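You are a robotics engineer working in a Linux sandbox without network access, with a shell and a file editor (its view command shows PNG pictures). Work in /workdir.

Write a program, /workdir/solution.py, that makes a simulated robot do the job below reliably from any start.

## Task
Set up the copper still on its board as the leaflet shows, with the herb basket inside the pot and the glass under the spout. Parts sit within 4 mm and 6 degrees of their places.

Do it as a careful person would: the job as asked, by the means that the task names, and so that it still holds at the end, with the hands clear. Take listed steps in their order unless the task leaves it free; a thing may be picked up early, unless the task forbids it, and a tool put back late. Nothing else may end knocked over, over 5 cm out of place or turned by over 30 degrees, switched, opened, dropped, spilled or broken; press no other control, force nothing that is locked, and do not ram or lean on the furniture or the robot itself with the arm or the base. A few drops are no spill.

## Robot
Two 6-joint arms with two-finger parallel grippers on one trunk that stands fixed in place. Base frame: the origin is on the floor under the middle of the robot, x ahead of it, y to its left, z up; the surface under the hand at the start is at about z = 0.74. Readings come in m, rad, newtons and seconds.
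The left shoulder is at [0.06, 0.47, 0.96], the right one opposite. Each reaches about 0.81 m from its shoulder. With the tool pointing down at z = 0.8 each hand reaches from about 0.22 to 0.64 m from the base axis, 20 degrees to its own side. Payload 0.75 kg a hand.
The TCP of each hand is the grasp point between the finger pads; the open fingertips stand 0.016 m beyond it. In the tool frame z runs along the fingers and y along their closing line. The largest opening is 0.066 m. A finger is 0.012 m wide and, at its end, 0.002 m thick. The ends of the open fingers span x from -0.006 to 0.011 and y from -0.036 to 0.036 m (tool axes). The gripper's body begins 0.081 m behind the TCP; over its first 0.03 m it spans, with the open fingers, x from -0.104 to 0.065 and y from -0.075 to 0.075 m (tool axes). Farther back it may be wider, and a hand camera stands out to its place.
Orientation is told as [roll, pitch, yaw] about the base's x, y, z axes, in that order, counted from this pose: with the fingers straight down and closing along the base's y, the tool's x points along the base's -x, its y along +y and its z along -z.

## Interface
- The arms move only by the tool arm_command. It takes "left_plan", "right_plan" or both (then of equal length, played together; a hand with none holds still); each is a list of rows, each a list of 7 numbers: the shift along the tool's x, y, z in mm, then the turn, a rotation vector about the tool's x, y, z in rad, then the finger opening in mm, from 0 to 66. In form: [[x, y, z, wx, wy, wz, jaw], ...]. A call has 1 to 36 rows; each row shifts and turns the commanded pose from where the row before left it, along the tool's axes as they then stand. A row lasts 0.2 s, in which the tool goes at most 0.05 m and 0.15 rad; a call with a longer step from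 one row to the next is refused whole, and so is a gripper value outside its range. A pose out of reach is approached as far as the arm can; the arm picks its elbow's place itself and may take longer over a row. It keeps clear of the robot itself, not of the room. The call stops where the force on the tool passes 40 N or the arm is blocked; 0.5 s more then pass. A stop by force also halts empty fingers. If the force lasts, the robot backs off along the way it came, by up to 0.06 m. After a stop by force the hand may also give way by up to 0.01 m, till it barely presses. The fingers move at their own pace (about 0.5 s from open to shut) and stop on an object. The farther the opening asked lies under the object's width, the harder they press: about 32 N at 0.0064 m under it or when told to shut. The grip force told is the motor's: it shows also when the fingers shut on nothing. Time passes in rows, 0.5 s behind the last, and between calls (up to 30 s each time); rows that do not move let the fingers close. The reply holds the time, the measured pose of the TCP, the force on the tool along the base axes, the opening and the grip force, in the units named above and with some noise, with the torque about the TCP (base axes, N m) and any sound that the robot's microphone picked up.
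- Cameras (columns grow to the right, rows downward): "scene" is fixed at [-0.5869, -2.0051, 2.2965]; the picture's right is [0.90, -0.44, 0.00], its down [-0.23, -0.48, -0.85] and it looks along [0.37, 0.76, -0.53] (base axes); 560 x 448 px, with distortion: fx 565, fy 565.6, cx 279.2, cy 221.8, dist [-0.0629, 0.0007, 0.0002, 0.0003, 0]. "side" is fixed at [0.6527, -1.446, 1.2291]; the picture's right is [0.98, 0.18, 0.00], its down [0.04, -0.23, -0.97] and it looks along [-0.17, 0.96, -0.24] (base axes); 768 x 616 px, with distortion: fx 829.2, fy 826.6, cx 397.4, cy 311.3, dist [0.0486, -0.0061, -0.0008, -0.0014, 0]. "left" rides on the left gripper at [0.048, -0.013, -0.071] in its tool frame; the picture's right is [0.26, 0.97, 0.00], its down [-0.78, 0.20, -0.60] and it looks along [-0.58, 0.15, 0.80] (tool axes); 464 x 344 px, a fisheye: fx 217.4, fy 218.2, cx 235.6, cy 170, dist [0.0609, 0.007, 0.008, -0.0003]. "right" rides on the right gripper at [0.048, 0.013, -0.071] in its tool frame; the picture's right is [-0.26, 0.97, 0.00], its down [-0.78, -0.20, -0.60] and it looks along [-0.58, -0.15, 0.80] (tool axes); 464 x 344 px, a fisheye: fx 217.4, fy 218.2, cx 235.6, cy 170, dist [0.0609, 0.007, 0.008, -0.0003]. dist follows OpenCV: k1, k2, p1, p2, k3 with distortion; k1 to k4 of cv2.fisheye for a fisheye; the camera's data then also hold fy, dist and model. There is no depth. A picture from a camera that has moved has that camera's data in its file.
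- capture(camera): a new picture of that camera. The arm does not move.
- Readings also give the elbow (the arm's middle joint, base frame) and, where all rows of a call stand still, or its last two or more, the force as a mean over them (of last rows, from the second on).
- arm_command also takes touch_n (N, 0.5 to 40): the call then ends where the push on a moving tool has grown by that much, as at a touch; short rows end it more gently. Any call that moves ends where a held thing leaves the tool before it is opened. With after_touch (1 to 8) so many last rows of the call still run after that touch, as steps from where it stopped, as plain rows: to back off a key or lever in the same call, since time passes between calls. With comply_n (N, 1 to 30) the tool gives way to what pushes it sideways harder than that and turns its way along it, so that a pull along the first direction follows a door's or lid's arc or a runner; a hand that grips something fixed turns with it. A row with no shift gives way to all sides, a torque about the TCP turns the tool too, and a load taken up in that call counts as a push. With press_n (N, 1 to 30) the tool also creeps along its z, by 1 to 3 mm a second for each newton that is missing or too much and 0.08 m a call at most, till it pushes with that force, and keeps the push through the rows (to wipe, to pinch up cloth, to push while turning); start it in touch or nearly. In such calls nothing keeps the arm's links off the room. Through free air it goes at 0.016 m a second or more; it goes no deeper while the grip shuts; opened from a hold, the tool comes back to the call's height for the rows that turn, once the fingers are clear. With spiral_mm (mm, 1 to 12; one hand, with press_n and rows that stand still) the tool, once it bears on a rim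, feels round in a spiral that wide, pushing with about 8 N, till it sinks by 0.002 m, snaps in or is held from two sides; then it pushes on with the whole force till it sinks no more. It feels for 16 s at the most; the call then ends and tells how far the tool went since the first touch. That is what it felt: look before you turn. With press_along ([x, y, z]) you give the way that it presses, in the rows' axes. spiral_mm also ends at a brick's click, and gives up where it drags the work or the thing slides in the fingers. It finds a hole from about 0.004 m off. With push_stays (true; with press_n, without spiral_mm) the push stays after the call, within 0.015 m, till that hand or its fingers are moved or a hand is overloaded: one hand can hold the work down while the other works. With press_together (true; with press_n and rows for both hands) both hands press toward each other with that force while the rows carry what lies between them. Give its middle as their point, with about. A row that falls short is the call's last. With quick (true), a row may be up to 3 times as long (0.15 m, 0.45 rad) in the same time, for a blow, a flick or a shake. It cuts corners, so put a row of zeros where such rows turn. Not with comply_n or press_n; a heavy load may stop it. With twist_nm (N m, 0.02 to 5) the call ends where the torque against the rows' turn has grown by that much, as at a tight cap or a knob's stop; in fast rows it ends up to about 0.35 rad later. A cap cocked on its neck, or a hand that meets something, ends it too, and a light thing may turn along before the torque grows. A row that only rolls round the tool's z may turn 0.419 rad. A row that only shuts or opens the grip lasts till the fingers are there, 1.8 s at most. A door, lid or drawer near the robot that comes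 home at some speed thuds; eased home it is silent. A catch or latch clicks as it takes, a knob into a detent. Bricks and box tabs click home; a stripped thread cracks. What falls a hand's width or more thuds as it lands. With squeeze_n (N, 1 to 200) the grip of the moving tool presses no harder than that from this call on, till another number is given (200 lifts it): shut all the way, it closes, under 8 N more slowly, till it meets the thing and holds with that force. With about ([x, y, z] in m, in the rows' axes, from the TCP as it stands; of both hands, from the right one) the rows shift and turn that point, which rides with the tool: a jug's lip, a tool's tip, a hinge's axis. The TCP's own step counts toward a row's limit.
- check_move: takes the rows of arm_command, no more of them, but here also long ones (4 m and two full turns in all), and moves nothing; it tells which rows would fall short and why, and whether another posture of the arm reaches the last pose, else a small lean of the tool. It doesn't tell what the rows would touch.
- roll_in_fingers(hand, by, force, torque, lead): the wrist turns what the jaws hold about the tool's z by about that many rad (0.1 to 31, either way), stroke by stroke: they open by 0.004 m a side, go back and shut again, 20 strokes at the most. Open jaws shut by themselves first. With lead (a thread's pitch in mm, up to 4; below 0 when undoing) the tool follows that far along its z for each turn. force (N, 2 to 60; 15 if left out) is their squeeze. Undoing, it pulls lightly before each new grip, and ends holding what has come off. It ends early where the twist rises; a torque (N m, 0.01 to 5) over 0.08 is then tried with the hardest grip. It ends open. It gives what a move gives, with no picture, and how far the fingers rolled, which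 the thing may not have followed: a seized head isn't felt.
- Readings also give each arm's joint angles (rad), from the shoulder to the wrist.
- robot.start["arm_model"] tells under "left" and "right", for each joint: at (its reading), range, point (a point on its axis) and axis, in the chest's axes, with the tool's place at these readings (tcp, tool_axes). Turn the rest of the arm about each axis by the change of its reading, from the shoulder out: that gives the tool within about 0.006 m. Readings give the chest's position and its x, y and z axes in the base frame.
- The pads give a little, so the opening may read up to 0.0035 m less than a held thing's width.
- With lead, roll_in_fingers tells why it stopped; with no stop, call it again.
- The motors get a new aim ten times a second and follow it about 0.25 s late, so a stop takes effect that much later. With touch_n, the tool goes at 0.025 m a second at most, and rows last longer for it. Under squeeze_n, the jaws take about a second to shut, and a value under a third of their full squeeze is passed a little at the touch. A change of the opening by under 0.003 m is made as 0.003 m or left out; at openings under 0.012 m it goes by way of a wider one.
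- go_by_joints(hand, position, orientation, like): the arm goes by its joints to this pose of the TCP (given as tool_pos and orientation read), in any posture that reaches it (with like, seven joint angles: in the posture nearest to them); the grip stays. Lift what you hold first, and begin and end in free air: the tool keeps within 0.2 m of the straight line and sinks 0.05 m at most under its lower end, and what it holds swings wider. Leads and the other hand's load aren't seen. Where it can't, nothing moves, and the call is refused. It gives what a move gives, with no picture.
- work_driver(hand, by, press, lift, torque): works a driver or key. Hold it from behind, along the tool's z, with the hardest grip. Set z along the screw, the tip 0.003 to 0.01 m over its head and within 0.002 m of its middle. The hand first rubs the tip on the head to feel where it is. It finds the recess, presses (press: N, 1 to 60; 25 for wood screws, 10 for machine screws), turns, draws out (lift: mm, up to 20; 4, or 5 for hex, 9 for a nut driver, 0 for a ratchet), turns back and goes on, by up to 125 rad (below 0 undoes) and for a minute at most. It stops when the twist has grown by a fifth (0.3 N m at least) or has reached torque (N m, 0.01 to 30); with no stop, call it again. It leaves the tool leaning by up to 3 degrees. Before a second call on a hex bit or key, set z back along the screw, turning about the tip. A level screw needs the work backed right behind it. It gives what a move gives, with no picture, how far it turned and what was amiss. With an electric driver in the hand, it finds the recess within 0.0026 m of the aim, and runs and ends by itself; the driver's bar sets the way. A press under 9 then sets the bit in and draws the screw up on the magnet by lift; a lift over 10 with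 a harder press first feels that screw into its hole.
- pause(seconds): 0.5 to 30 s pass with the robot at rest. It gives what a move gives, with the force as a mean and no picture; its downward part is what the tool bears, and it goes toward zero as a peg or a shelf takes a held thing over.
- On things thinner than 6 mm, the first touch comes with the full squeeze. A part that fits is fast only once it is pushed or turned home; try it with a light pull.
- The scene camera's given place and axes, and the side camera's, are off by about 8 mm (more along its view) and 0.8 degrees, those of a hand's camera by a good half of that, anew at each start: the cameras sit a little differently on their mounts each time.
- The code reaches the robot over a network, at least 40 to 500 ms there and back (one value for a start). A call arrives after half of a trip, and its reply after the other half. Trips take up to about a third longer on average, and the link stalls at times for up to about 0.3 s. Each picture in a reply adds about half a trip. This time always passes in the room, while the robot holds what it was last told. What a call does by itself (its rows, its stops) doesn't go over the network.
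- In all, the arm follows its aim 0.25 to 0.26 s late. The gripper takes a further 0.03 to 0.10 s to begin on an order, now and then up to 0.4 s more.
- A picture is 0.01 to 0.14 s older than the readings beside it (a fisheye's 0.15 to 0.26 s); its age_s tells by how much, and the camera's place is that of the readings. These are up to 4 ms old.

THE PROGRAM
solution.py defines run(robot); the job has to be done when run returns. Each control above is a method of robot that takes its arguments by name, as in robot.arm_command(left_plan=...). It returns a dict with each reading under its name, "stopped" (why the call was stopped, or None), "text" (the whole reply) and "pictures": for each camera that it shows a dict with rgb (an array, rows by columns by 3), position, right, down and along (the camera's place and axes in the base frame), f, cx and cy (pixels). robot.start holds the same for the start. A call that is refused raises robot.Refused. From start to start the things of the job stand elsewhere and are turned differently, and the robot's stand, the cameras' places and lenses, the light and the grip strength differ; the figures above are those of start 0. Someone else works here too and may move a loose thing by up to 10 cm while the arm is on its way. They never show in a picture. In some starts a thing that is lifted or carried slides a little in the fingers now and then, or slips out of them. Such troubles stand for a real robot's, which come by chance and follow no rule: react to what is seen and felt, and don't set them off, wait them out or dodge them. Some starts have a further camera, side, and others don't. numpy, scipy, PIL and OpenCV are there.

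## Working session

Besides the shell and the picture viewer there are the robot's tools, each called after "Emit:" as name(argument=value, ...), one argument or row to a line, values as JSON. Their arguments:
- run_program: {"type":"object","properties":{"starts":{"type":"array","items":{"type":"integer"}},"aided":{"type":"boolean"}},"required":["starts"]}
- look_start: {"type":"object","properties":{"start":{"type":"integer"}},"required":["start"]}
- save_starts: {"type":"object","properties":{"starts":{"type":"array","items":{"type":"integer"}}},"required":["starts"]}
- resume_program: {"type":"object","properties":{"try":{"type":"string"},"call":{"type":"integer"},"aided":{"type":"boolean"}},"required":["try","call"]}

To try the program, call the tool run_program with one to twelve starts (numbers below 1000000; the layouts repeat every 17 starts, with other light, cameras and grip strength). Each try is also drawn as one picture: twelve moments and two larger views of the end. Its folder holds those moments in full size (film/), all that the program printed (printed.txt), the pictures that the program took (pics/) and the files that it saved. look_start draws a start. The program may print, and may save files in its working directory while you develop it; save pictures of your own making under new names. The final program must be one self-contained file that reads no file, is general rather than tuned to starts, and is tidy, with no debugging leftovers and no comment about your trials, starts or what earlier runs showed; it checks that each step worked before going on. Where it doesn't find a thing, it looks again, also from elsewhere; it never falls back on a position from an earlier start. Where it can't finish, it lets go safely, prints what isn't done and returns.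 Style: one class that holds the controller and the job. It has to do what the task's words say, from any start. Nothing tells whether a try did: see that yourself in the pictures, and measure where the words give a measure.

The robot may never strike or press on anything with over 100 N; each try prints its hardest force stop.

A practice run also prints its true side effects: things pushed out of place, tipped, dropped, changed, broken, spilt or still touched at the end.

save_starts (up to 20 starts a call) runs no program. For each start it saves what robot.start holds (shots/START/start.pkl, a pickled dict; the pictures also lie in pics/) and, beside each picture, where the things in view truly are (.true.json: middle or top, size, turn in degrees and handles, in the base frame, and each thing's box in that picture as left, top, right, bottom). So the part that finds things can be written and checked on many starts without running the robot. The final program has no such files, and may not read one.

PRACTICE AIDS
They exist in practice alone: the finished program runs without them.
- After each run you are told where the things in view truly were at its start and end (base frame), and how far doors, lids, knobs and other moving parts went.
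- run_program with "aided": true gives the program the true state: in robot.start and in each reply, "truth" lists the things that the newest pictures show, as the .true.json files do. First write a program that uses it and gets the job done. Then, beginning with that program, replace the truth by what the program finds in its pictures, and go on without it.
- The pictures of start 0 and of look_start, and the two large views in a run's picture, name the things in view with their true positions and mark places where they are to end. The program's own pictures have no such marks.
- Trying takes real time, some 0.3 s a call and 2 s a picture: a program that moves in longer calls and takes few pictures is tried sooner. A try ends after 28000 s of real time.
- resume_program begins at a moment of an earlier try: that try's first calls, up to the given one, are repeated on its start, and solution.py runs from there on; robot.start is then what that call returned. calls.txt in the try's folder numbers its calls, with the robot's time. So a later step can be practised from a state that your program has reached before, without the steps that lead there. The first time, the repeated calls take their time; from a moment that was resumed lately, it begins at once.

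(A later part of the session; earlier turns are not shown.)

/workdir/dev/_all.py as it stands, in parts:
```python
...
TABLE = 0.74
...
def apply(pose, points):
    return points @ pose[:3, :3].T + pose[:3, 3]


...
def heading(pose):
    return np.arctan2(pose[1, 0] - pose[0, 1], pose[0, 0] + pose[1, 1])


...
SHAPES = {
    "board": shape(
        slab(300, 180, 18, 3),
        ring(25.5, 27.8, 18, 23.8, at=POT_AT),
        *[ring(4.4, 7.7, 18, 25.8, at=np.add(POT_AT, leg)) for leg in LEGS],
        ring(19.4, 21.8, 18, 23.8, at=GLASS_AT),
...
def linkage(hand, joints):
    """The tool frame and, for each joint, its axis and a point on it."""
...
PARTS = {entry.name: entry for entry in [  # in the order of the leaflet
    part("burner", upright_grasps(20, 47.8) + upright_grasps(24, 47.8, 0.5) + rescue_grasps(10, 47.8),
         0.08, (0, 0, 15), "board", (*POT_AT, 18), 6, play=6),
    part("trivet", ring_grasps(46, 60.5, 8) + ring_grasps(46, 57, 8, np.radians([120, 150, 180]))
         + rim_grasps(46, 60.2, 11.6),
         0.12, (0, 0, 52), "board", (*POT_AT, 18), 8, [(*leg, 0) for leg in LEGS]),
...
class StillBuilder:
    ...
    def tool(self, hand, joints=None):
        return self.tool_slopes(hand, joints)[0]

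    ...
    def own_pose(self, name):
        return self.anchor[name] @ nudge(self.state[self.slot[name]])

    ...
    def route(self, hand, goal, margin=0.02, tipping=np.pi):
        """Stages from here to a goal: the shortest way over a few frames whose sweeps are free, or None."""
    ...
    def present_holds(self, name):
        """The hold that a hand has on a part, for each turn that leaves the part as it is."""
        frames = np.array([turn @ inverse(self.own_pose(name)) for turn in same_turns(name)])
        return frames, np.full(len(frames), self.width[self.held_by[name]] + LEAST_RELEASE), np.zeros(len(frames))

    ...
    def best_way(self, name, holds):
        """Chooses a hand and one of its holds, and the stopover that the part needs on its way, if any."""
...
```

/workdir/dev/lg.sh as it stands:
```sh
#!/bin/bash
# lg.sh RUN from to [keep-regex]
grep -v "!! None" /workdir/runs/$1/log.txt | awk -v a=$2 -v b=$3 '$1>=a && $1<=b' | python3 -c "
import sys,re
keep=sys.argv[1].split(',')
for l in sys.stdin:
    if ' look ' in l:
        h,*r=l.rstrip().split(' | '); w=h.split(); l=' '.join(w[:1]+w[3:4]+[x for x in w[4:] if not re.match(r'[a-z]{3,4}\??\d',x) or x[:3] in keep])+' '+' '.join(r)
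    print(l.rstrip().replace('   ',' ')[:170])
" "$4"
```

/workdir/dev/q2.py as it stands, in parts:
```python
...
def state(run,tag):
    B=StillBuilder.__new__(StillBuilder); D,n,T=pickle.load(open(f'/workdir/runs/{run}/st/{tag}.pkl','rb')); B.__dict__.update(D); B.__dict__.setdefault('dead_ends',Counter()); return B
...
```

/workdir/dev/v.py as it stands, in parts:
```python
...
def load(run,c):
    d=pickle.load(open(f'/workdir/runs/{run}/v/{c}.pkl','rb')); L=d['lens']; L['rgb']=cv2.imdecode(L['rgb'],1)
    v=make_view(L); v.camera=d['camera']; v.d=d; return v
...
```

```bash
cd /workdir; grep -n "^44[5-9]\|^ *44[5-9]" runs/026_start90/calls.txt | cut -c1-260; cd dev; export OMP_NUM_THREADS=1 OPENBLAS_NUM_THREADS=1; cat > z13.py <<'E'
from q2 import *
B=state('026_start90','c446'); n='pipe'; h='right'
holds=B.present_holds(n); way=B.best_way(n,{h:holds}); print(way.cost,way.stopover[:3,3],np.degrees(heading(way.stopover)))
goal=way.stopover@holds[0][way.hold]
for m in (.02,.012):
    r=B.route(h,goal,m,0)
    if r: break
for st in r:
    for T in st[::max(len(st)//6,1)]:
        P=T@B.own_pose(n); c=apply(P,SHAPES[n].cloud); print('cg',apply(P,PARTS[n].centre),'low',(c[:,2].min()-TABLE).round(3),'minx',c[:,0].min().round(2),'yaw',round(np.degrees(heading(P))))
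    print()
D=pickle.load(open('/workdir/runs/026_start90/st/drives.pkl','rb'))
for d in D:
    if 444<=d['n']<=451: print(d['n'],d['hand'],linkage(d['hand'],d['q0']).tool[:3,3],linkage(d['hand'],d['want']).tool[:3,3])
E
python z13.py
```

```text
445:445 1070.1 s arm_command
446:446 1070.5 s capture
447:447 1086.6 s arm_command
448:448 1088.9 s arm_command
449:449 1090.1 s go_by_joints
3.1847437716988845 [ 0.4  -0.09  0.88] -165.00000000000003
cg [ 0.58 -0.28  0.9 ] low 0.065 minx 0.55 yaw -66
cg [ 0.58 -0.28  0.91] low 0.082 minx 0.55 yaw -66
cg [ 0.58 -0.29  0.93] low 0.099 minx 0.54 yaw -66
cg [ 0.58 -0.29  0.95] low 0.116 minx 0.54 yaw -66

cg [ 0.57 -0.28  0.95] low 0.117 minx 0.53 yaw -61
cg [ 0.51 -0.23  0.95] low 0.122 minx 0.44 yaw -20
cg [ 0.44 -0.21  0.96] low 0.126 minx 0.38 yaw 22
cg [ 0.4  -0.2   0.96] low 0.131 minx 0.36 yaw 65
cg [ 0.38 -0.19  0.97] low 0.135 minx 0.35 yaw 107
cg [ 0.37 -0.16  0.97] low 0.138 minx 0.28 yaw 149
cg [ 0.35 -0.11  0.97] low 0.142 minx 0.25 yaw -170

444 right [ 0.59 -0.28  0.88] [ 0.59 -0.28  0.91]
446 right [ 0.58 -0.28  0.91] [ 0.35 -0.1   1.01]
```

```bash
cd /workdir/dev; export OMP_NUM_THREADS=1 OPENBLAS_NUM_THREADS=1; ./lg.sh 026_start107 690 770 the | cut -c1-130 | grep -v "jaw\|watch\| drive" | awk 'NF>2' | head -30
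```

```text
694 t1311 TOUR
737 t1418 MEASURE thermometer
739 r ther82 lean 111.0 true z740 tilt 180 d(55.2 -466.2 59.5)
739 t1440 LOSE thermometer
739 t1440 FAIL in advance Failure('no hand can bring the thermometer to its place')
739 t1440 RECOVER
743 t1452 FIND_AGAIN thermometer
749 t1470 MEASURE thermometer
751 r ther?37 lean 65.3 true z740 tilt 180 d(179.3 -418.4 -1.4)
751 t1480 LOSE thermometer
751 t1480 FAIL in advance Failure('no hand can bring the thermometer to its place')
751 t1480 RECOVER
755 t1491 FIND_AGAIN thermometer
761 t1509 MEASURE thermometer
763 r ther?25 lean 64.5 true z740 tilt 180 d(187.3 -450.9 -0.4)
763 t1518 LOSE thermometer
763 t1518 FAIL in advance Failure('no hand can bring the thermometer to its place')
763 t1518 RECOVER
767 t1530 FIND_AGAIN thermometer
```

```bash
cd /workdir/dev; export OMP_NUM_THREADS=1 OPENBLAS_NUM_THREADS=1; sed -n 47,88p ../src/2_parts.py; grep -n "def likely_places" -A32 ../src/4_vision.py; grep -n "^COLOURS" -A14 ../src/4_vision.py; grep -c . ../runs/026_start107/log.txt; grep " look " ../runs/026_start107/log.txt | awk '$1>694 && $1<738 {printf "%s%s ",$1,$4}'; python v.py 026_start107 739 751
```

```text
COLOUR_OF = {"board": "dark wood", "rest": "pale wood", "pot": "copper", "cooler": "copper", "head": "copper",
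             "pipe": "copper", "trivet": "iron", "basket": "brass", "burner": "brass", "glass": "green",
             "holder": "pale wood", "thermometer": "white"}
# After what turn about its upright a part looks the same again; the others are round.
PERIOD = {"board": 2 * np.pi, "rest": 2 * np.pi, "pipe": 2 * np.pi, "cooler": 2 * np.pi, "trivet": 2 * np.pi / 3}
LONG = ("board", "rest", "pipe")
PIPE_ON_REST = 12 * MM
SPOUT_BACK = np.array([(0, -48, 15), (0, -58, 15), (0, -68, 13.5)]) * MM


def turns_of(name, step):
    period = PERIOD.get(name, 2 * np.pi)
    return np.arange(0, period - 1e-6, step)


def middle_of(name):
    return (SHAPES[name].low + SHAPES[name].high) / 2


def laid(name, turn):
    """The pose of a part that is turned by a rotation vector and lies on the table, its middle over the origin."""
    pose = frame(axes=rotation(turn)) @ frame(-middle_of(name))
    return raised(pose, TABLE - apply(pose, SHAPES[name].cloud)[:, 2].min())


def stances(name, fallen):
    """The ways in which a part stands on the table, or else may lie there after a fall."""
    if not fallen:
        foot = frame(UP * (TABLE + PIPE_ON_REST * (name == "pipe")))
        return [foot @ spin(angle) for angle in turns_of(name, 6 * DEG)[:None if name in LONG else 1]]
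    if name == "pipe":
        return [spin(angle) @ laid(name, [side * np.pi / 2, 0, 0])
                for side in (1, -1) for angle in turns_of(name, 0.17)]
    return [laid(name, [np.pi, 0, 0])] + [spin(angle) @ laid(name, [tilt * DEG, 0, 0])
                                          for tilt in (-40, -65, -90, -115, -140) for angle in np.arange(0, 6.28, 0.35)]


# A thermometer that has toppled may hide its white dial: it lies on the dial, on the rim, or on rim and tip.
TOPPLED = {"thermometer": [np.array([spin(angle) @ laid("thermometer", [tilt * DEG, 0, 0]) for angle in angles])
                           for tilt, angles in ((180, [0]), (90, np.arange(0, 6.28, 0.35)),
                                                (64, np.arange(0, 6.28, 0.35)))]}
246:def likely_places(model, poses, volume, low, count):
247-    """The poses at which a shape is best filled by a colour and not surrounded by it."""
248-    random = np.random.default_rng(0)
249-    around = random.uniform(model.low - 0.014, model.high + 0.014, (3000, 3))
250-    around = around[np.abs(distance_to(model, around) - 0.011) < 0.003][:150]
251-    inside = random.uniform(model.low, model.high, (40000, 3))
252-    inside = inside[distance_to(model, inside) < 0][:150]
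253-    pad = int(np.linalg.norm(np.maximum(model.high, -model.low)) / CELL) + 6
254-    layers = np.ascontiguousarray(np.pad(volume, [(pad, pad), (pad, pad), (0, 0)]).transpose(2, 0, 1))
255-    rows, columns, levels = volume.shape
256-    scores = np.zeros((len(poses), rows, columns), np.float32)
257-    for score, pose in zip(scores, poses):
258-        for points, sign in ((inside, 1), (around, -1)):
259-            cells = np.round((apply(pose, points) - UP * low[2]) / CELL).astype(int)
260-            cells = cells[(cells[:, 2] >= 0) & (cells[:, 2] < levels)]
261-            for i, j, k in cells:
262-                score += sign / len(cells) * layers[k, pad + i:pad + i + rows, pad + j:pad + j + columns]
263-    places = []
264-    while len(places) < count and scores.max() > 0.03:
265-        best, i, j = np.unravel_index(scores.argmax(), scores.shape)
266-        places.append((scores[best, i, j], frame([low[0] + i * CELL, low[1] + j * CELL, 0]) @ poses[best]))
267-        alike = [np.linalg.norm(gap(poses[best], pose)[3:]) < 0.4 for pose in poses]
268-        scores[alike, max(i - 5, 0):i + 6, max(j - 5, 0):j + 6] = 0
269-    return places
196:COLOURS = {
197-    "dark wood": [(0.27, 0.19, -0.5), (0.08, 0.1, 0.3)],
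198-    "pale wood": [(0.16, 0.27, 0.0), (0.06, 0.08, 0.25)],
199-    "copper": [(0.52, 0.42, -0.55), (0.17, 0.15, 0.6)],
200-    "brass": [(0.18, 0.65, -0.42), (0.09, 0.22, 0.5)],
201-    "iron": [(0.02, 0.0, -1.0), (0.08, 0.08, 0.35)],
202-    "green": [(-0.27, 0.09, -0.33), (0.13, 0.1, 0.3)],
203-    "white": [(-0.05, -0.08, 0.38), (0.07, 0.08, 0.15)],
204-}
205-CELL = 4 * MM
206-
207-
208-def colour_features(view):
209-    """The picture's colours against those of the bare table, or None if it shows too little table."""
210-    smooth = np.log(cv2.GaussianBlur(view.image, None, 0.8) + 8)
877
697l 699l 701l 703l 705l 707l 709l 711l 713l 715l 718r 720r 722r 724r 726r 728r 730r 732r 734r 736r 
```

View /workdir/dev/a.png

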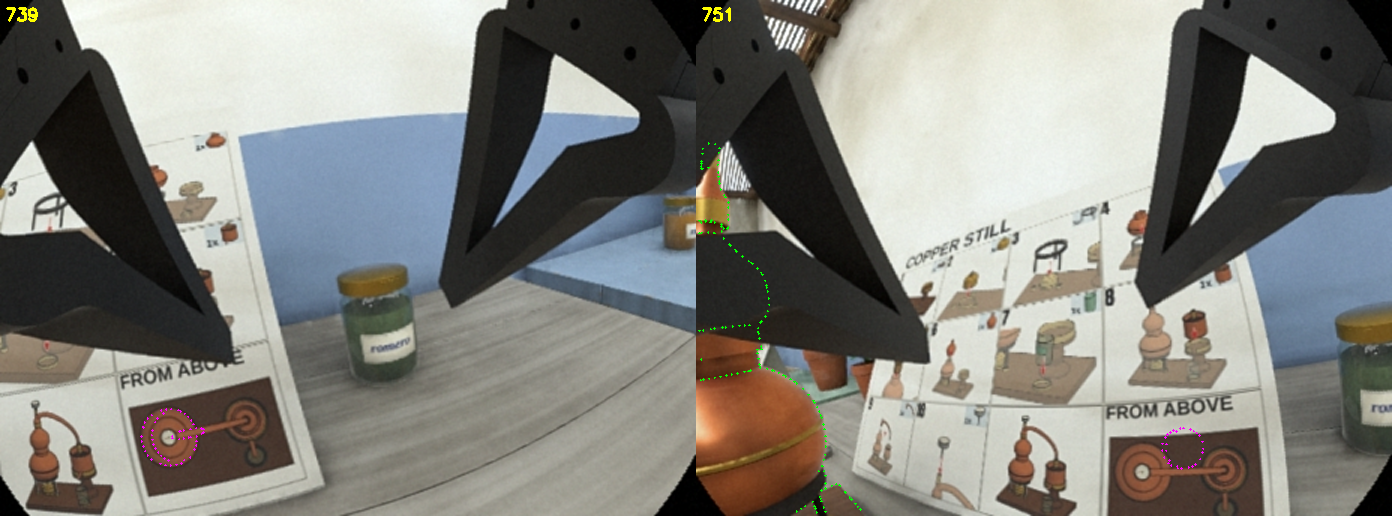

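```bash
cd /workdir; ls; wc -l src/*; cat dev/cfg.py; cat src/6a_belief.py
```

```text
dev
pics
runs
shots
solution.py
src
src_016
src_018
src_022
src_025
start0
   292 src/1_geometry.py
    88 src/2_parts.py
   159 src/3_arm.py
   269 src/4_vision.py
   189 src/5_grasps.py
   263 src/6a_belief.py
   208 src/6b_find.py
   199 src/6c_move.py
   210 src/6d_plan.py
   498 src/6e_job.py
  2375 total
CFG.update(wall=3000)


# ---------------------------------------------------------------- the job

# Expected errors of an arm: its base, joint zeros, joint sag per N m, joint play, flange,
# a wander that changes with the posture, and the camera's mount.
ARM_ERRORS = block_diag(spread(12, 0.5), np.diag((np.array([1.5, 2.5, 2, 2.5, 3.5, 2.5]) * DEG) ** 2),
                        np.diag((np.array([0.01, 0.4, 0.4, 1.5, 2, 1]) * DEG) ** 2),
                        np.diag((np.array([0.01, 0.01, 0.01, 0.3, 0.3, 0.3]) * DEG) ** 2),
                        spread(1.5, 0.3), spread(0.7, 0.2), spread(5, 0.5))
PICTURE_ERROR = spread(0.15, 0.1)
SEEN = 0.55  # the share of a part's outline that a picture has to bear out
SEEN_BY = {"basket": 0.5}
SUSPECT = 0.5
FRICTION = 22  # newtons that the force reading may show with nothing touched
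MOST_LAG = 0.05  # radians by which a joint's aim may be learnt to lead it
EASY_TORQUE = 9.1  # N m that a shoulder lifts without trouble
# How far a part may be tipped on its way: some would spill, and the heavy ones would swing in the fingers.
MOST_TIPPING = {"burner": 0, "basket": 0, "pot": 25 * DEG, "cooler": 25 * DEG}
PARK = {hand: frame([0.3, 0.44 * SIDE[hand], 1.1], aimed(-0.15 * SIDE[hand], 0.3)) for hand in HANDS}
# The left hand's places for a first look round: x, y, z, azimuth and tilt. The first ones face the table's middle.
SURVEY = [(0.47, 0.17, 0.99, -85, 25), (0.39, 0.1, 0.99, -45, 22), (0.36, 0.02, 0.99, -10, 28),
          (0.37, 0.2, 0.97, -15, 3), (0.42, 0.27, 0.97, 55, 15), (0.39, 0.42, 0.97, 10, 5), (0.54, 0.2, 0.97, -5, 25),
          (0.57, 0.43, 0.97, 0, 18), (0.56, 0.38, 0.97, -115, 12), (0.38, 0.4, 0.97, -90, 15)]
SURVEY_SHIFT = np.array([-0.015, 0.035, 0.015])
MOST_STEPS = 24  # for one part


class Failure(Exception):
    """A step cannot go on as planned."""


class Impasse(Exception):
    """The job cannot be finished."""


class Lost(Failure):
    """A part is not where it was thought to be."""

    def __init__(self, name):
        super().__init__(f"the {name} is not where it was")
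        self.name = name


class Stopped(Failure):
    """An arm did not go all the way."""

    def __init__(self, hand, why):
        super().__init__(f"the {hand} arm was stopped: {why}")
        self.hand = hand


class StillBuilder:
    """Controls both arms and builds the still."""

    def __init__(self, robot):
        self.robot = robot
        self.reading = robot.start
        self.slot = {hand: 42 * i + np.arange(42) for i, hand in enumerate(HANDS)}
        self.slot.update({name: 84 + 6 * i + np.arange(6) for i, name in enumerate(SHAPES)})
        self.anchor = {}  # poses of the known parts: in the room, or in the tool frame while held
        self.held_by = {}
        self.clarity = {}
        self.last_seen = {}
        self.unproven = set()  # found by a search, and not borne out by a new picture yet
        self.mirages = {name: [] for name in SHAPES}
        self.suspicion = dict.fromkeys(SHAPES, 0.0)  # grows while pictures do not bear a part out
        self.searches = dict.fromkeys(SHAPES, 0)
        self.unsafe = np.zeros((0, 3))
        self.done = set()
        self.attempt = None  # the hand and the tool frame that the present step is after
        self.shunned = {hand: [] for hand in HANDS}
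        self.dead_ends = Counter()  # how often no way was found with a part in the fingers
        self.easy_torque = dict.fromkeys(HANDS, EASY_TORQUE)
        self.joints = {hand: self.read_joints(hand) for hand in HANDS}
        self.width = {hand: self.reading[hand + "_grip_width"] for hand in HANDS}
        self.jaw = dict.fromkeys(HANDS, OPEN)
        self.command = {hand: self.read_pose(hand) for hand in HANDS}
        self.lag = {hand: np.zeros((2, 6)) for hand in HANDS}
        self.rated_mount = {hand: inverse(self.read_pose(hand)) @ camera_frame(self.reading["pictures"][hand])
                            for hand in HANDS}
        self.forget()

    # ------------------------------------------------------------ what is known

    def forget(self):
        self.state = np.zeros(84 + 6 * len(SHAPES))
        self.doubt = block_diag(ARM_ERRORS, ARM_ERRORS, np.zeros((6 * len(SHAPES),) * 2))

    def read_pose(self, hand):
        axes = Rotation.from_euler("xyz", self.reading[hand + "_orientation"]).as_matrix() @ FINGERS_DOWN
        return frame(self.reading[hand + "_tool_pos"], axes)

    def read_joints(self, hand):
        return joints_for(hand, self.read_pose(hand))

    def arm_errors(self, hand):
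        return self.state[self.slot[hand]].reshape(7, 6)

    def load_of(self, hand):
        return next((name for name, holder in self.held_by.items() if holder == hand), None)

    def load_torques(self, hand, chain):
        name = self.load_of(hand)
        if name is None:
            return np.zeros(6)
        return torques_of(chain, apply(chain.tool @ self.anchor[name], PARTS[name].centre), PARTS[name].mass)

    def joint_slack(self, hand, joints):
        """What the arm's weight adds to its joints, and the two terms that it is made of."""
        _, _, sag, play, *_ = self.arm_errors(hand)
        chain = linkage(hand, joints)
        torque = weight_torques(hand, chain) + self.load_torques(hand, chain)
        side = np.tanh(torque / 0.04)
        return sag * torque + play * side, torque, side

    def arm_base(self, hand):
        return frame(SHOULDER[hand]) @ nudge(self.arm_errors(hand)[0]) @ frame(-SHOULDER[hand])

    def tool_slopes(self, hand, joints=None):
        """The true tool frame, and its twist for a change of the state."""
        joints = self.joints[hand] if joints is None else joints
        _, zero, _, _, flange, wander, _ = self.arm_errors(hand)
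        slack, torque, side = self.joint_slack(hand, joints + zero)
        chain = linkage(hand, joints + zero + slack)
        axes = chain.tool[:3, :3]
        by_joint = np.c_[np.cross(chain.axes, chain.tool[:3, 3] - chain.points) @ axes, chain.axes @ axes].T
        slopes = np.zeros((6, len(self.state)))
        slopes[:, self.slot[hand][:36]] = np.c_[carried(frame(-SHOULDER[hand]) @ chain.tool), by_joint,
                                                by_joint * torque, by_joint * side, np.eye(6), np.eye(6)]
        return self.arm_base(hand) @ chain.tool @ nudge(flange + wander), slopes

    def tool(self, hand, joints=None):
        return self.tool_slopes(hand, joints)[0]

    def mount(self, hand):
        return self.rated_mount[hand] @ nudge(self.arm_errors(hand)[6])

    def camera_slopes(self, hand):
        tool, slopes = self.tool_slopes(hand)
        slopes = carried(self.mount(hand)) @ slopes
        slopes[:, self.slot[hand][36:]] = np.eye(6)
        return tool @ self.mount(hand), slopes

    def own_pose(self, name):
        return self.anchor[name] @ nudge(self.state[self.slot[name]])

    def part_slopes(self, name):
        pose, slopes = self.own_pose(name), np.zeros((6, len(self.state)))
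        if name in self.held_by:
            tool, slopes = self.tool_slopes(self.held_by[name])
            pose, slopes = tool @ pose, carried(pose) @ slopes
        slopes[:, self.slot[name]] = np.eye(6)
        return pose, slopes

    def pose(self, name):
        return self.part_slopes(name)[0]

    def seen_from(self, hand, name):
        """A part's pose in a camera's frame, and its twist for a change of the state."""
        camera, camera_slopes = self.camera_slopes(hand)
        pose, slopes = self.part_slopes(name)
        pose = inverse(camera) @ pose
        return pose, slopes - carried(pose) @ camera_slopes

    def fingers_from(self, hand):
        pose, slopes = inverse(self.mount(hand)), np.zeros((6, len(self.state)))
        slopes[:, self.slot[hand][36:]] = -carried(pose)
        return pose, slopes

    def believe(self, name, pose, covariance, hand=None):
        """Starts a part's estimate anew, in the room or in a hand."""
        slot = self.slot[name]
        self.anchor[name], self.state[slot], self.suspicion[name] = pose, 0, 0.0
        self.doubt[slot], self.doubt[:, slot] = 0, 0
        self.doubt[np.ix_(slot, slot)] = covariance
        self.held_by.pop(name, None)
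        if hand:
            self.held_by[name] = hand

    def loosen(self, name, covariance):
        self.doubt[np.ix_(self.slot[name], self.slot[name])] += covariance

    def moved_to(self, hand, joints):
        """Notes new joint readings; the arm's wander renews with the way it has gone."""
        kept = np.exp(-np.linalg.norm(joints - self.joints[hand]) / 0.6)
        slot = self.slot[hand][30:36]
        self.state[slot] *= kept
        self.doubt[slot] *= kept
        self.doubt[:, slot] *= kept
        self.doubt[np.ix_(slot, slot)] += (1 - kept ** 2) * ARM_ERRORS[30:36, 30:36]
        self.joints[hand] = joints

    def absorb(self, fit, predict):
        """Iterated Kalman update with a fit; `predict` gives the fitted pose and its slopes from the state."""
        before = self.state.copy()
        for _ in range(3 if fit.doubt > 5 else 1):
            pose, slopes = predict()
            shared = self.doubt @ slopes.T
            gain = shared @ np.linalg.inv(np.eye(6) + fit.information @ (slopes @ shared + PICTURE_ERROR))
            miss = gap(pose, fit.pose) + slopes @ (self.state - before)
            self.state = before + gain @ (fit.information @ miss + fit.pull)
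        self.doubt = self.doubt - gain @ fit.information @ shared.T
        self.doubt = (self.doubt + self.doubt.T) / 2

    def screens(self, hand, without=()):
        """Everything that may hide a part from a hand's camera, in that camera's frame."""
        back = inverse(self.camera_slopes(hand)[0])
        other = OTHER[hand]
        return ([(SHAPES[name], back @ self.pose(name), 0.3 * MM) for name in self.anchor if name not in without]
                + [(model, back @ pose, 2 * MM) for model, pose in hand_pieces(self.tool(other), self.width[other])])

    def study_fingers(self, hand, view):
        pose, slopes = self.fingers_from(hand)
        fit = fit_shape(view, finger_edges(self.width[hand]), pose, slopes @ self.doubt @ slopes.T + PICTURE_ERROR)
        if fit and fit.support > SEEN:
            self.absorb(fit, lambda: self.fingers_from(hand))

    def study(self, hand, view, names=None):
        """Fits the known parts to a picture, the largest first, and tells for each that is in view how it went."""
        def apparent_size(name):
            middle = apply(self.seen_from(hand, name)[0], middle_of(name))
            return np.linalg.norm(SHAPES[name].high - SHAPES[name].low) / np.linalg.norm(middle)

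        sizes = {name: apparent_size(name) for name in self.anchor if names is None or name in names}
        fits = {}
        for name in sorted((name for name in sizes if sizes[name] > 0.16), key=lambda name: -sizes[name]):
            pose, slopes = self.seen_from(hand, name)
            if in_view(view, apply(pose, SHAPES[name].cloud)).mean() < 0.08:
                continue
            fit = fit_shape(view, SHAPES[name], pose, slopes @ self.doubt @ slopes.T + PICTURE_ERROR,
                            self.screens(hand, [name]))
            if fit and fit.count >= 20:
                fit.good = fit.support > SEEN_BY.get(name, SEEN) - 0.05 * (fit.doubt < 3) and fit.surprise < 9
                if fit.good:
                    self.absorb(fit, lambda: self.seen_from(hand, name))
                fits[name] = fit
        return fits

    def picture(self, hand):
        """Takes a picture; the view keeps the posture in which it was taken."""
        picture = self.robot.capture(camera=hand)["pictures"][hand]
        self.moved_to(hand, joints_for(hand, camera_frame(picture) @ inverse(self.rated_mount[hand])))
        view = make_view(picture)
        view.hand, view.joints = hand, dict(self.joints)
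        return view

    def look(self, hand, names=None):
        view = self.picture(hand)
        mask_fingers(view, self.mount(hand), self.width[hand])
        view.fits = self.study(hand, view, names)
        view.camera = self.camera_slopes(hand)[0]
        self.unproven -= {name for name, fit in view.fits.items() if fit.good}
        if any(fit.support > 0.7 for fit in view.fits.values()):
            for name, fit in view.fits.items():
                weight = 2 if name == "board" and fit.count > 100 else min(fit.count / 50, 1)
                self.suspicion[name] = max(self.suspicion[name] + weight * (0.45 - fit.support), 0)
        if "cooler" in self.held_by and "cooler" in view.fits:
            self.follow_spout(view)
        return view

    def suspects(self):
        return [name for name in self.anchor if self.suspicion[name] > SUSPECT and name not in self.held_by]
```

```bash
cd /workdir; cat src/6b_find.py
```

```text
    # ------------------------------------------------------------ finding things

    def best_views(self, name, pose, views, count):
        """The views that show a part at a pose best, and for each the other parts in its camera's frame."""
        shown = []
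        for view in views:
            local = inverse(view.camera) @ pose
            share = in_view(view, apply(local, SHAPES[name].cloud[::5])).mean()
            if share > 0.35:
                shown.append((share ** 2 / np.linalg.norm(local[:3, 3]), len(shown), view))
        views = [view for _, _, view in sorted(shown, reverse=True)[:count]]
        return views, [[(SHAPES[other], inverse(view.camera) @ self.pose(other), 2 * MM)
                        for other in self.anchor if other != name] for view in views]

    def rate_place(self, name, pose, views, slack):
        """Fits a part near a pose in the views that show it best. Gives their support and the fitted pose."""
        fits = []
        for view, others in zip(*self.best_views(name, pose, views, 6)):
            prior = self.resting_doubt(name, pose, slack, 1.2 * slack) + spread(0.35 * slack, 0.06 * slack)
            fit = fit_shape(view, SHAPES[name], inverse(view.camera) @ pose, prior, others)
            if fit and fit.count >= 25:
                fits.append((fit.support, view.camera @ fit.pose))
            if len(fits) == 3 or len(fits) == 2 and max(fits[0][0], fits[1][0]) < 0.4:
                break
        if not fits:
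            return 0, pose
        found = np.median([gap(pose, fitted) for _, fitted in fits], 0)
        scatter = np.mean([np.linalg.norm(gap(pose, fitted)[:3] - found[:3]) for _, fitted in fits])
        fitted = pose @ nudge(found)
        pose = frame([*fitted[:2, 3], pose[2, 3]]) @ spin(heading(fitted @ inverse(pose))) @ frame(axes=pose[:3, :3])
        support = np.mean([support for support, _ in fits])
        return support - 25 * max(scatter - 2 * MM, 0) - 0.04 * (3 - len(fits)), pose

    def rate_fallen(self, name, pose, views):
        """Like rate_place, for a part that may lie askew and on other things."""
        deviations = np.array([6 * MM] * 3 + [6 * DEG if name == "pipe" else 11 * DEG] * 3)
        deviations[5] *= {"pipe": 1, "trivet": 3}.get(name, 0)
        best, screens = self.best_views(name, pose, views, 4)
        if len(best) < 2:
            return 0, pose
        return self.rate_place(name, fit_in_views(SHAPES[name], pose, best, screens, deviations), views, 2.0)

    def best_turn(self, name, pose, views, step=5 * DEG, reach=np.pi, lead=0):
        """Turns a nearly round part so that its legs or its spout lie on edges. Also tells how clearly.

        The present turn is kept unless another beats it by `lead`.
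        """
        angles = wrapped(turns_of(name, step))
        angles = angles[np.abs(angles) <= reach]
        scores = np.zeros(len(angles))
        thin = shape(*SHAPES[name].solids[1:] if name == "trivet" else SHAPES[name].solids[2:])
        for view in views:
            local = inverse(view.camera) @ pose
            if np.linalg.norm(local[:3, 3]) > 0.5 or in_view(view, apply(local, SHAPES[name].cloud[::5])).mean() < 0.5:
                continue
            others = [(SHAPES[other], inverse(view.camera) @ self.pose(other), MM)
                      for other in self.anchor if other != name]
            fit = fit_shape(view, shape(SHAPES[name].solids[0]), local, spread([3, 3, 2], [0.5, 0.5, 0.01]), others)
            if not fit or fit.support < 0.45:
                continue
            for i, angle in enumerate(angles):
                turned_pose = fit.pose @ spin(angle)
                points, normals = visible_edges(view, thin, turned_pose,
                                                others + [(shape(SHAPES[name].solids[0]), fit.pose, MM)], 2.0)
                if len(points):
                    strength = edge_scores(view, turned_pose, points, normals, np.zeros((1, 6)), 1.3)[0]
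                    scores[i] += len(points) * (strength - 0.3)
        best = (scores + lead * (angles == 0)).argmax()
        rival = scores[np.abs(wrapped(angles - angles[best], PERIOD[name])) > 5.5 * step].max()
        return pose @ spin(angles[best]), scores[best] - max(rival, 0)

    def follow_spout(self, view):
        """The cooler may spin in the fingers, which only its spout shows."""
        pose = self.pose("cooler")
        found, clarity = self.best_turn("cooler", pose, [view], 2.5 * DEG, 36 * DEG, lead=6)
        if clarity > 4.5:
            self.anchor["cooler"] = self.own_pose("cooler") @ inverse(pose) @ found
            self.state[self.slot["cooler"]] = 0
            self.loosen("cooler", spread(0, [0, 0, 1.5]))

    def resting_doubt(self, name, pose, shift, turn):
        """The covariance of a part at rest, given deviations in mm and degrees along the table."""
        loose = 2.0 if lean(pose) > 4 * DEG else 0.8 if name == "pipe" else 0.1
        turn = turn if name in PERIOD or loose > 1 else 0.01
        about_middle = carried(frame(-apply(pose, middle_of(name))) @ pose)
        return about_middle @ spread([shift, shift, loose], [loose, loose, turn]) @ about_middle.T

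    def slid_places(self, name, poses, views):
        """The places round some poses, level with them, at which a part's outline lies best on edges."""
        steps, turns = np.arange(-40, 41, 4) * MM, np.arange(-8, 9, 2) * DEG if name in PERIOD else [0]
        moves = np.array([[(x, y, 0), (0, 0, turn)] for x in steps for y in steps for turn in turns])
        places = []
        for pose, x, y in product(poses, (-0.075, 0, 0.075), (-0.075, 0, 0.075)):
            start, scores, twists = frame([x, y, 0]) @ pose, np.zeros(len(moves)), (moves @ pose[:3, :3]).reshape(-1, 6)
            for view, others in zip(*self.best_views(name, start, views, 4)):
                local = inverse(view.camera) @ start
                points, normals = visible_edges(view, SHAPES[name], local, others, 6.0)
                if len(points) > 8:
                    scores += edge_scores(view, local, points, normals, twists, 3.0) - 0.3
            places.append((scores.max(), start @ nudge(twists[scores.argmax()])))
        return [pose for _, pose in sorted(places, key=lambda place: -place[0])[:4]]

    def places_of(self, name, views, volume, low, fallen):
        """Where a part may be: a bonus for each place, the support that it needs, the support it has, and the pose."""
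        model, (least, count) = SHAPES[name], (0.42, 16) if name == "thermometer" else (0.48, 6)
        for filling, pose in likely_places(model, stances(name, False), volume, low, count):
            if not self.overlaps(name, pose):
                yield 0.3 * filling, least, *self.rate_place(name, pose, views, 4.0)
        if name in self.last_seen:
            for pose in self.slid_places(name, [self.last_seen[name]], views):
                yield 0.12, least + 0.12, *self.rate_place(name, pose, views, 4.0)
            for poses in TOPPLED.get(name, ()):
                for pose in self.slid_places(name, frame([*self.last_seen[name][:2, 3], 0]) @ poses, views):
                    yield 0.08, least + 0.12, *self.rate_place(name, pose, views, 4.0)
        if fallen and name != "board":
            lying = [raised(pose, height) for pose in stances(name, True) + stances(name, False)[:1]
                     for height in (0, 0.018)]
            for filling, pose in likely_places(model, lying, volume, low, 14):
                yield 0.3 * filling - 0.15, least + 0.08, *self.rate_fallen(name, pose, views)
            if name in PARTS and self.has_seat(name):
                yield 0.09, least, *self.rate_fallen(name, self.seat(name), views)

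    def search(self, names, views, centre=None, fallen=False):
        """Looks for parts in views whose cameras are known, all over the table or round a centre."""
        side = 0.8 if fallen else 0.68
        low, high = np.array([0.2, -side, TABLE + 2 * MM]), np.array([0.86, side, TABLE + 0.15])
        if centre is not None:
            low[:2], high[:2] = centre[:2] - 0.26, centre[:2] + 0.26
        volumes = colour_volumes(views, {COLOUR_OF[name] for name in names}, low, high)
        for name in names:
            places = self.places_of(name, views, self.unexplained(volumes[COLOUR_OF[name]], low), low, fallen)
            found = [(bonus + support - 0.2 * sum(np.linalg.norm(pose[:3, 3] - mirage) < 0.02
                                                  for mirage in self.mirages[name]), pose)
                     for bonus, needed, support, pose in places if support > needed and not self.overlaps(name, pose)]
            if found:
                pose = max(found, key=lambda place: place[0])[1]
                if name in ("trivet", "cooler"):
                    pose, self.clarity[name] = self.best_turn(name, pose, views)
                self.believe(name, pose, self.resting_doubt(name, pose, 4, 4) + spread(fallen, fallen))
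                self.unproven.add(name)

    def unexplained(self, volume, low):
        """A colour volume without the cells that known parts fill."""
        volume, cells = volume.copy(), np.argwhere(volume > 0.1)
        for name in self.anchor:
            filled = distance_to(SHAPES[name], apply(inverse(self.pose(name)), cells * CELL + low), CELL) < 2 * MM
            volume[tuple(cells[filled].T)] = 0
        return volume

    def overlaps(self, name, pose):
        """Whether a part at this pose would stand inside another."""
        cloud = apply(pose, SHAPES[name].cloud[::3])
        return any((distance_to(SHAPES[other], apply(inverse(self.pose(other)), cloud), MM) < -2 * MM).mean() > 0.12
                   for other in self.anchor if other != name)

    def replay(self, views, names):
        """Fits parts to earlier views, then gives each view its camera anew. Tells how well the fits were borne out."""
        now, supports = dict(self.joints), []
        for view in views:
            for hand in HANDS:
                self.moved_to(hand, view.joints[hand])
            fits = self.study(view.hand, view, names)
            supports += [fit.support for fit in fits.values() if fit.good]
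        for view in views:
            self.moved_to(view.hand, view.joints[view.hand])
            view.camera = self.camera_slopes(view.hand)[0]
        for hand in HANDS:
            self.moved_to(hand, now[hand])
        return sum(supports)

    def find_board(self, views):
        """Tries the likely places of the board in turn; the arms' errors are not known yet."""
        before = self.state.copy(), self.doubt.copy()
        best = (0, None, *before)
        low, high = np.array([0.25, -0.45, TABLE + 2 * MM]), np.array([0.8, 0.45, TABLE + 0.13])
        volume = colour_volumes(views, ["dark wood"], low, high)["dark wood"]
        for _, pose in likely_places(SHAPES["board"], stances("board", False), volume, low, 5):
            for pose in (pose, pose @ spin(np.pi)):
                for order in (views, views[::-1]):
                    self.state, self.doubt = before[0].copy(), before[1].copy()
                    self.believe("board", pose, self.resting_doubt("board", pose, 15, 5))
                    score = self.replay(order, ["board"])
                    if score > best[0]:
                        best = score, pose, self.state, self.doubt
                    if best[0] > 0.62 * len(views):
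                        self.anchor["board"], self.state, self.doubt = best[1:]
                        return
        if best[0] < 0.35 * len(views):
            self.anchor.pop("board", None)
            self.state, self.doubt = before
            raise Failure("the board was not found")
        self.anchor["board"], self.state, self.doubt = best[1:]

    def make_sense(self, views, middle):
        """Finds the board in the views of the table's middle, and then all else."""
        for view in middle:
            self.study_fingers(view.hand, view)
        for view in views:
            mask_fingers(view, self.mount(view.hand), OPEN)
        self.replay(views, [])
        self.find_board(middle)
        self.replay([view for view in views if not any(view is other for other in middle)], ["board"])
        self.replay(views, [])
        for _ in range(2):
            missing = [name for name in COLOUR_OF if name not in self.anchor]
            self.search(missing, views)
            self.replay(views, missing)
```

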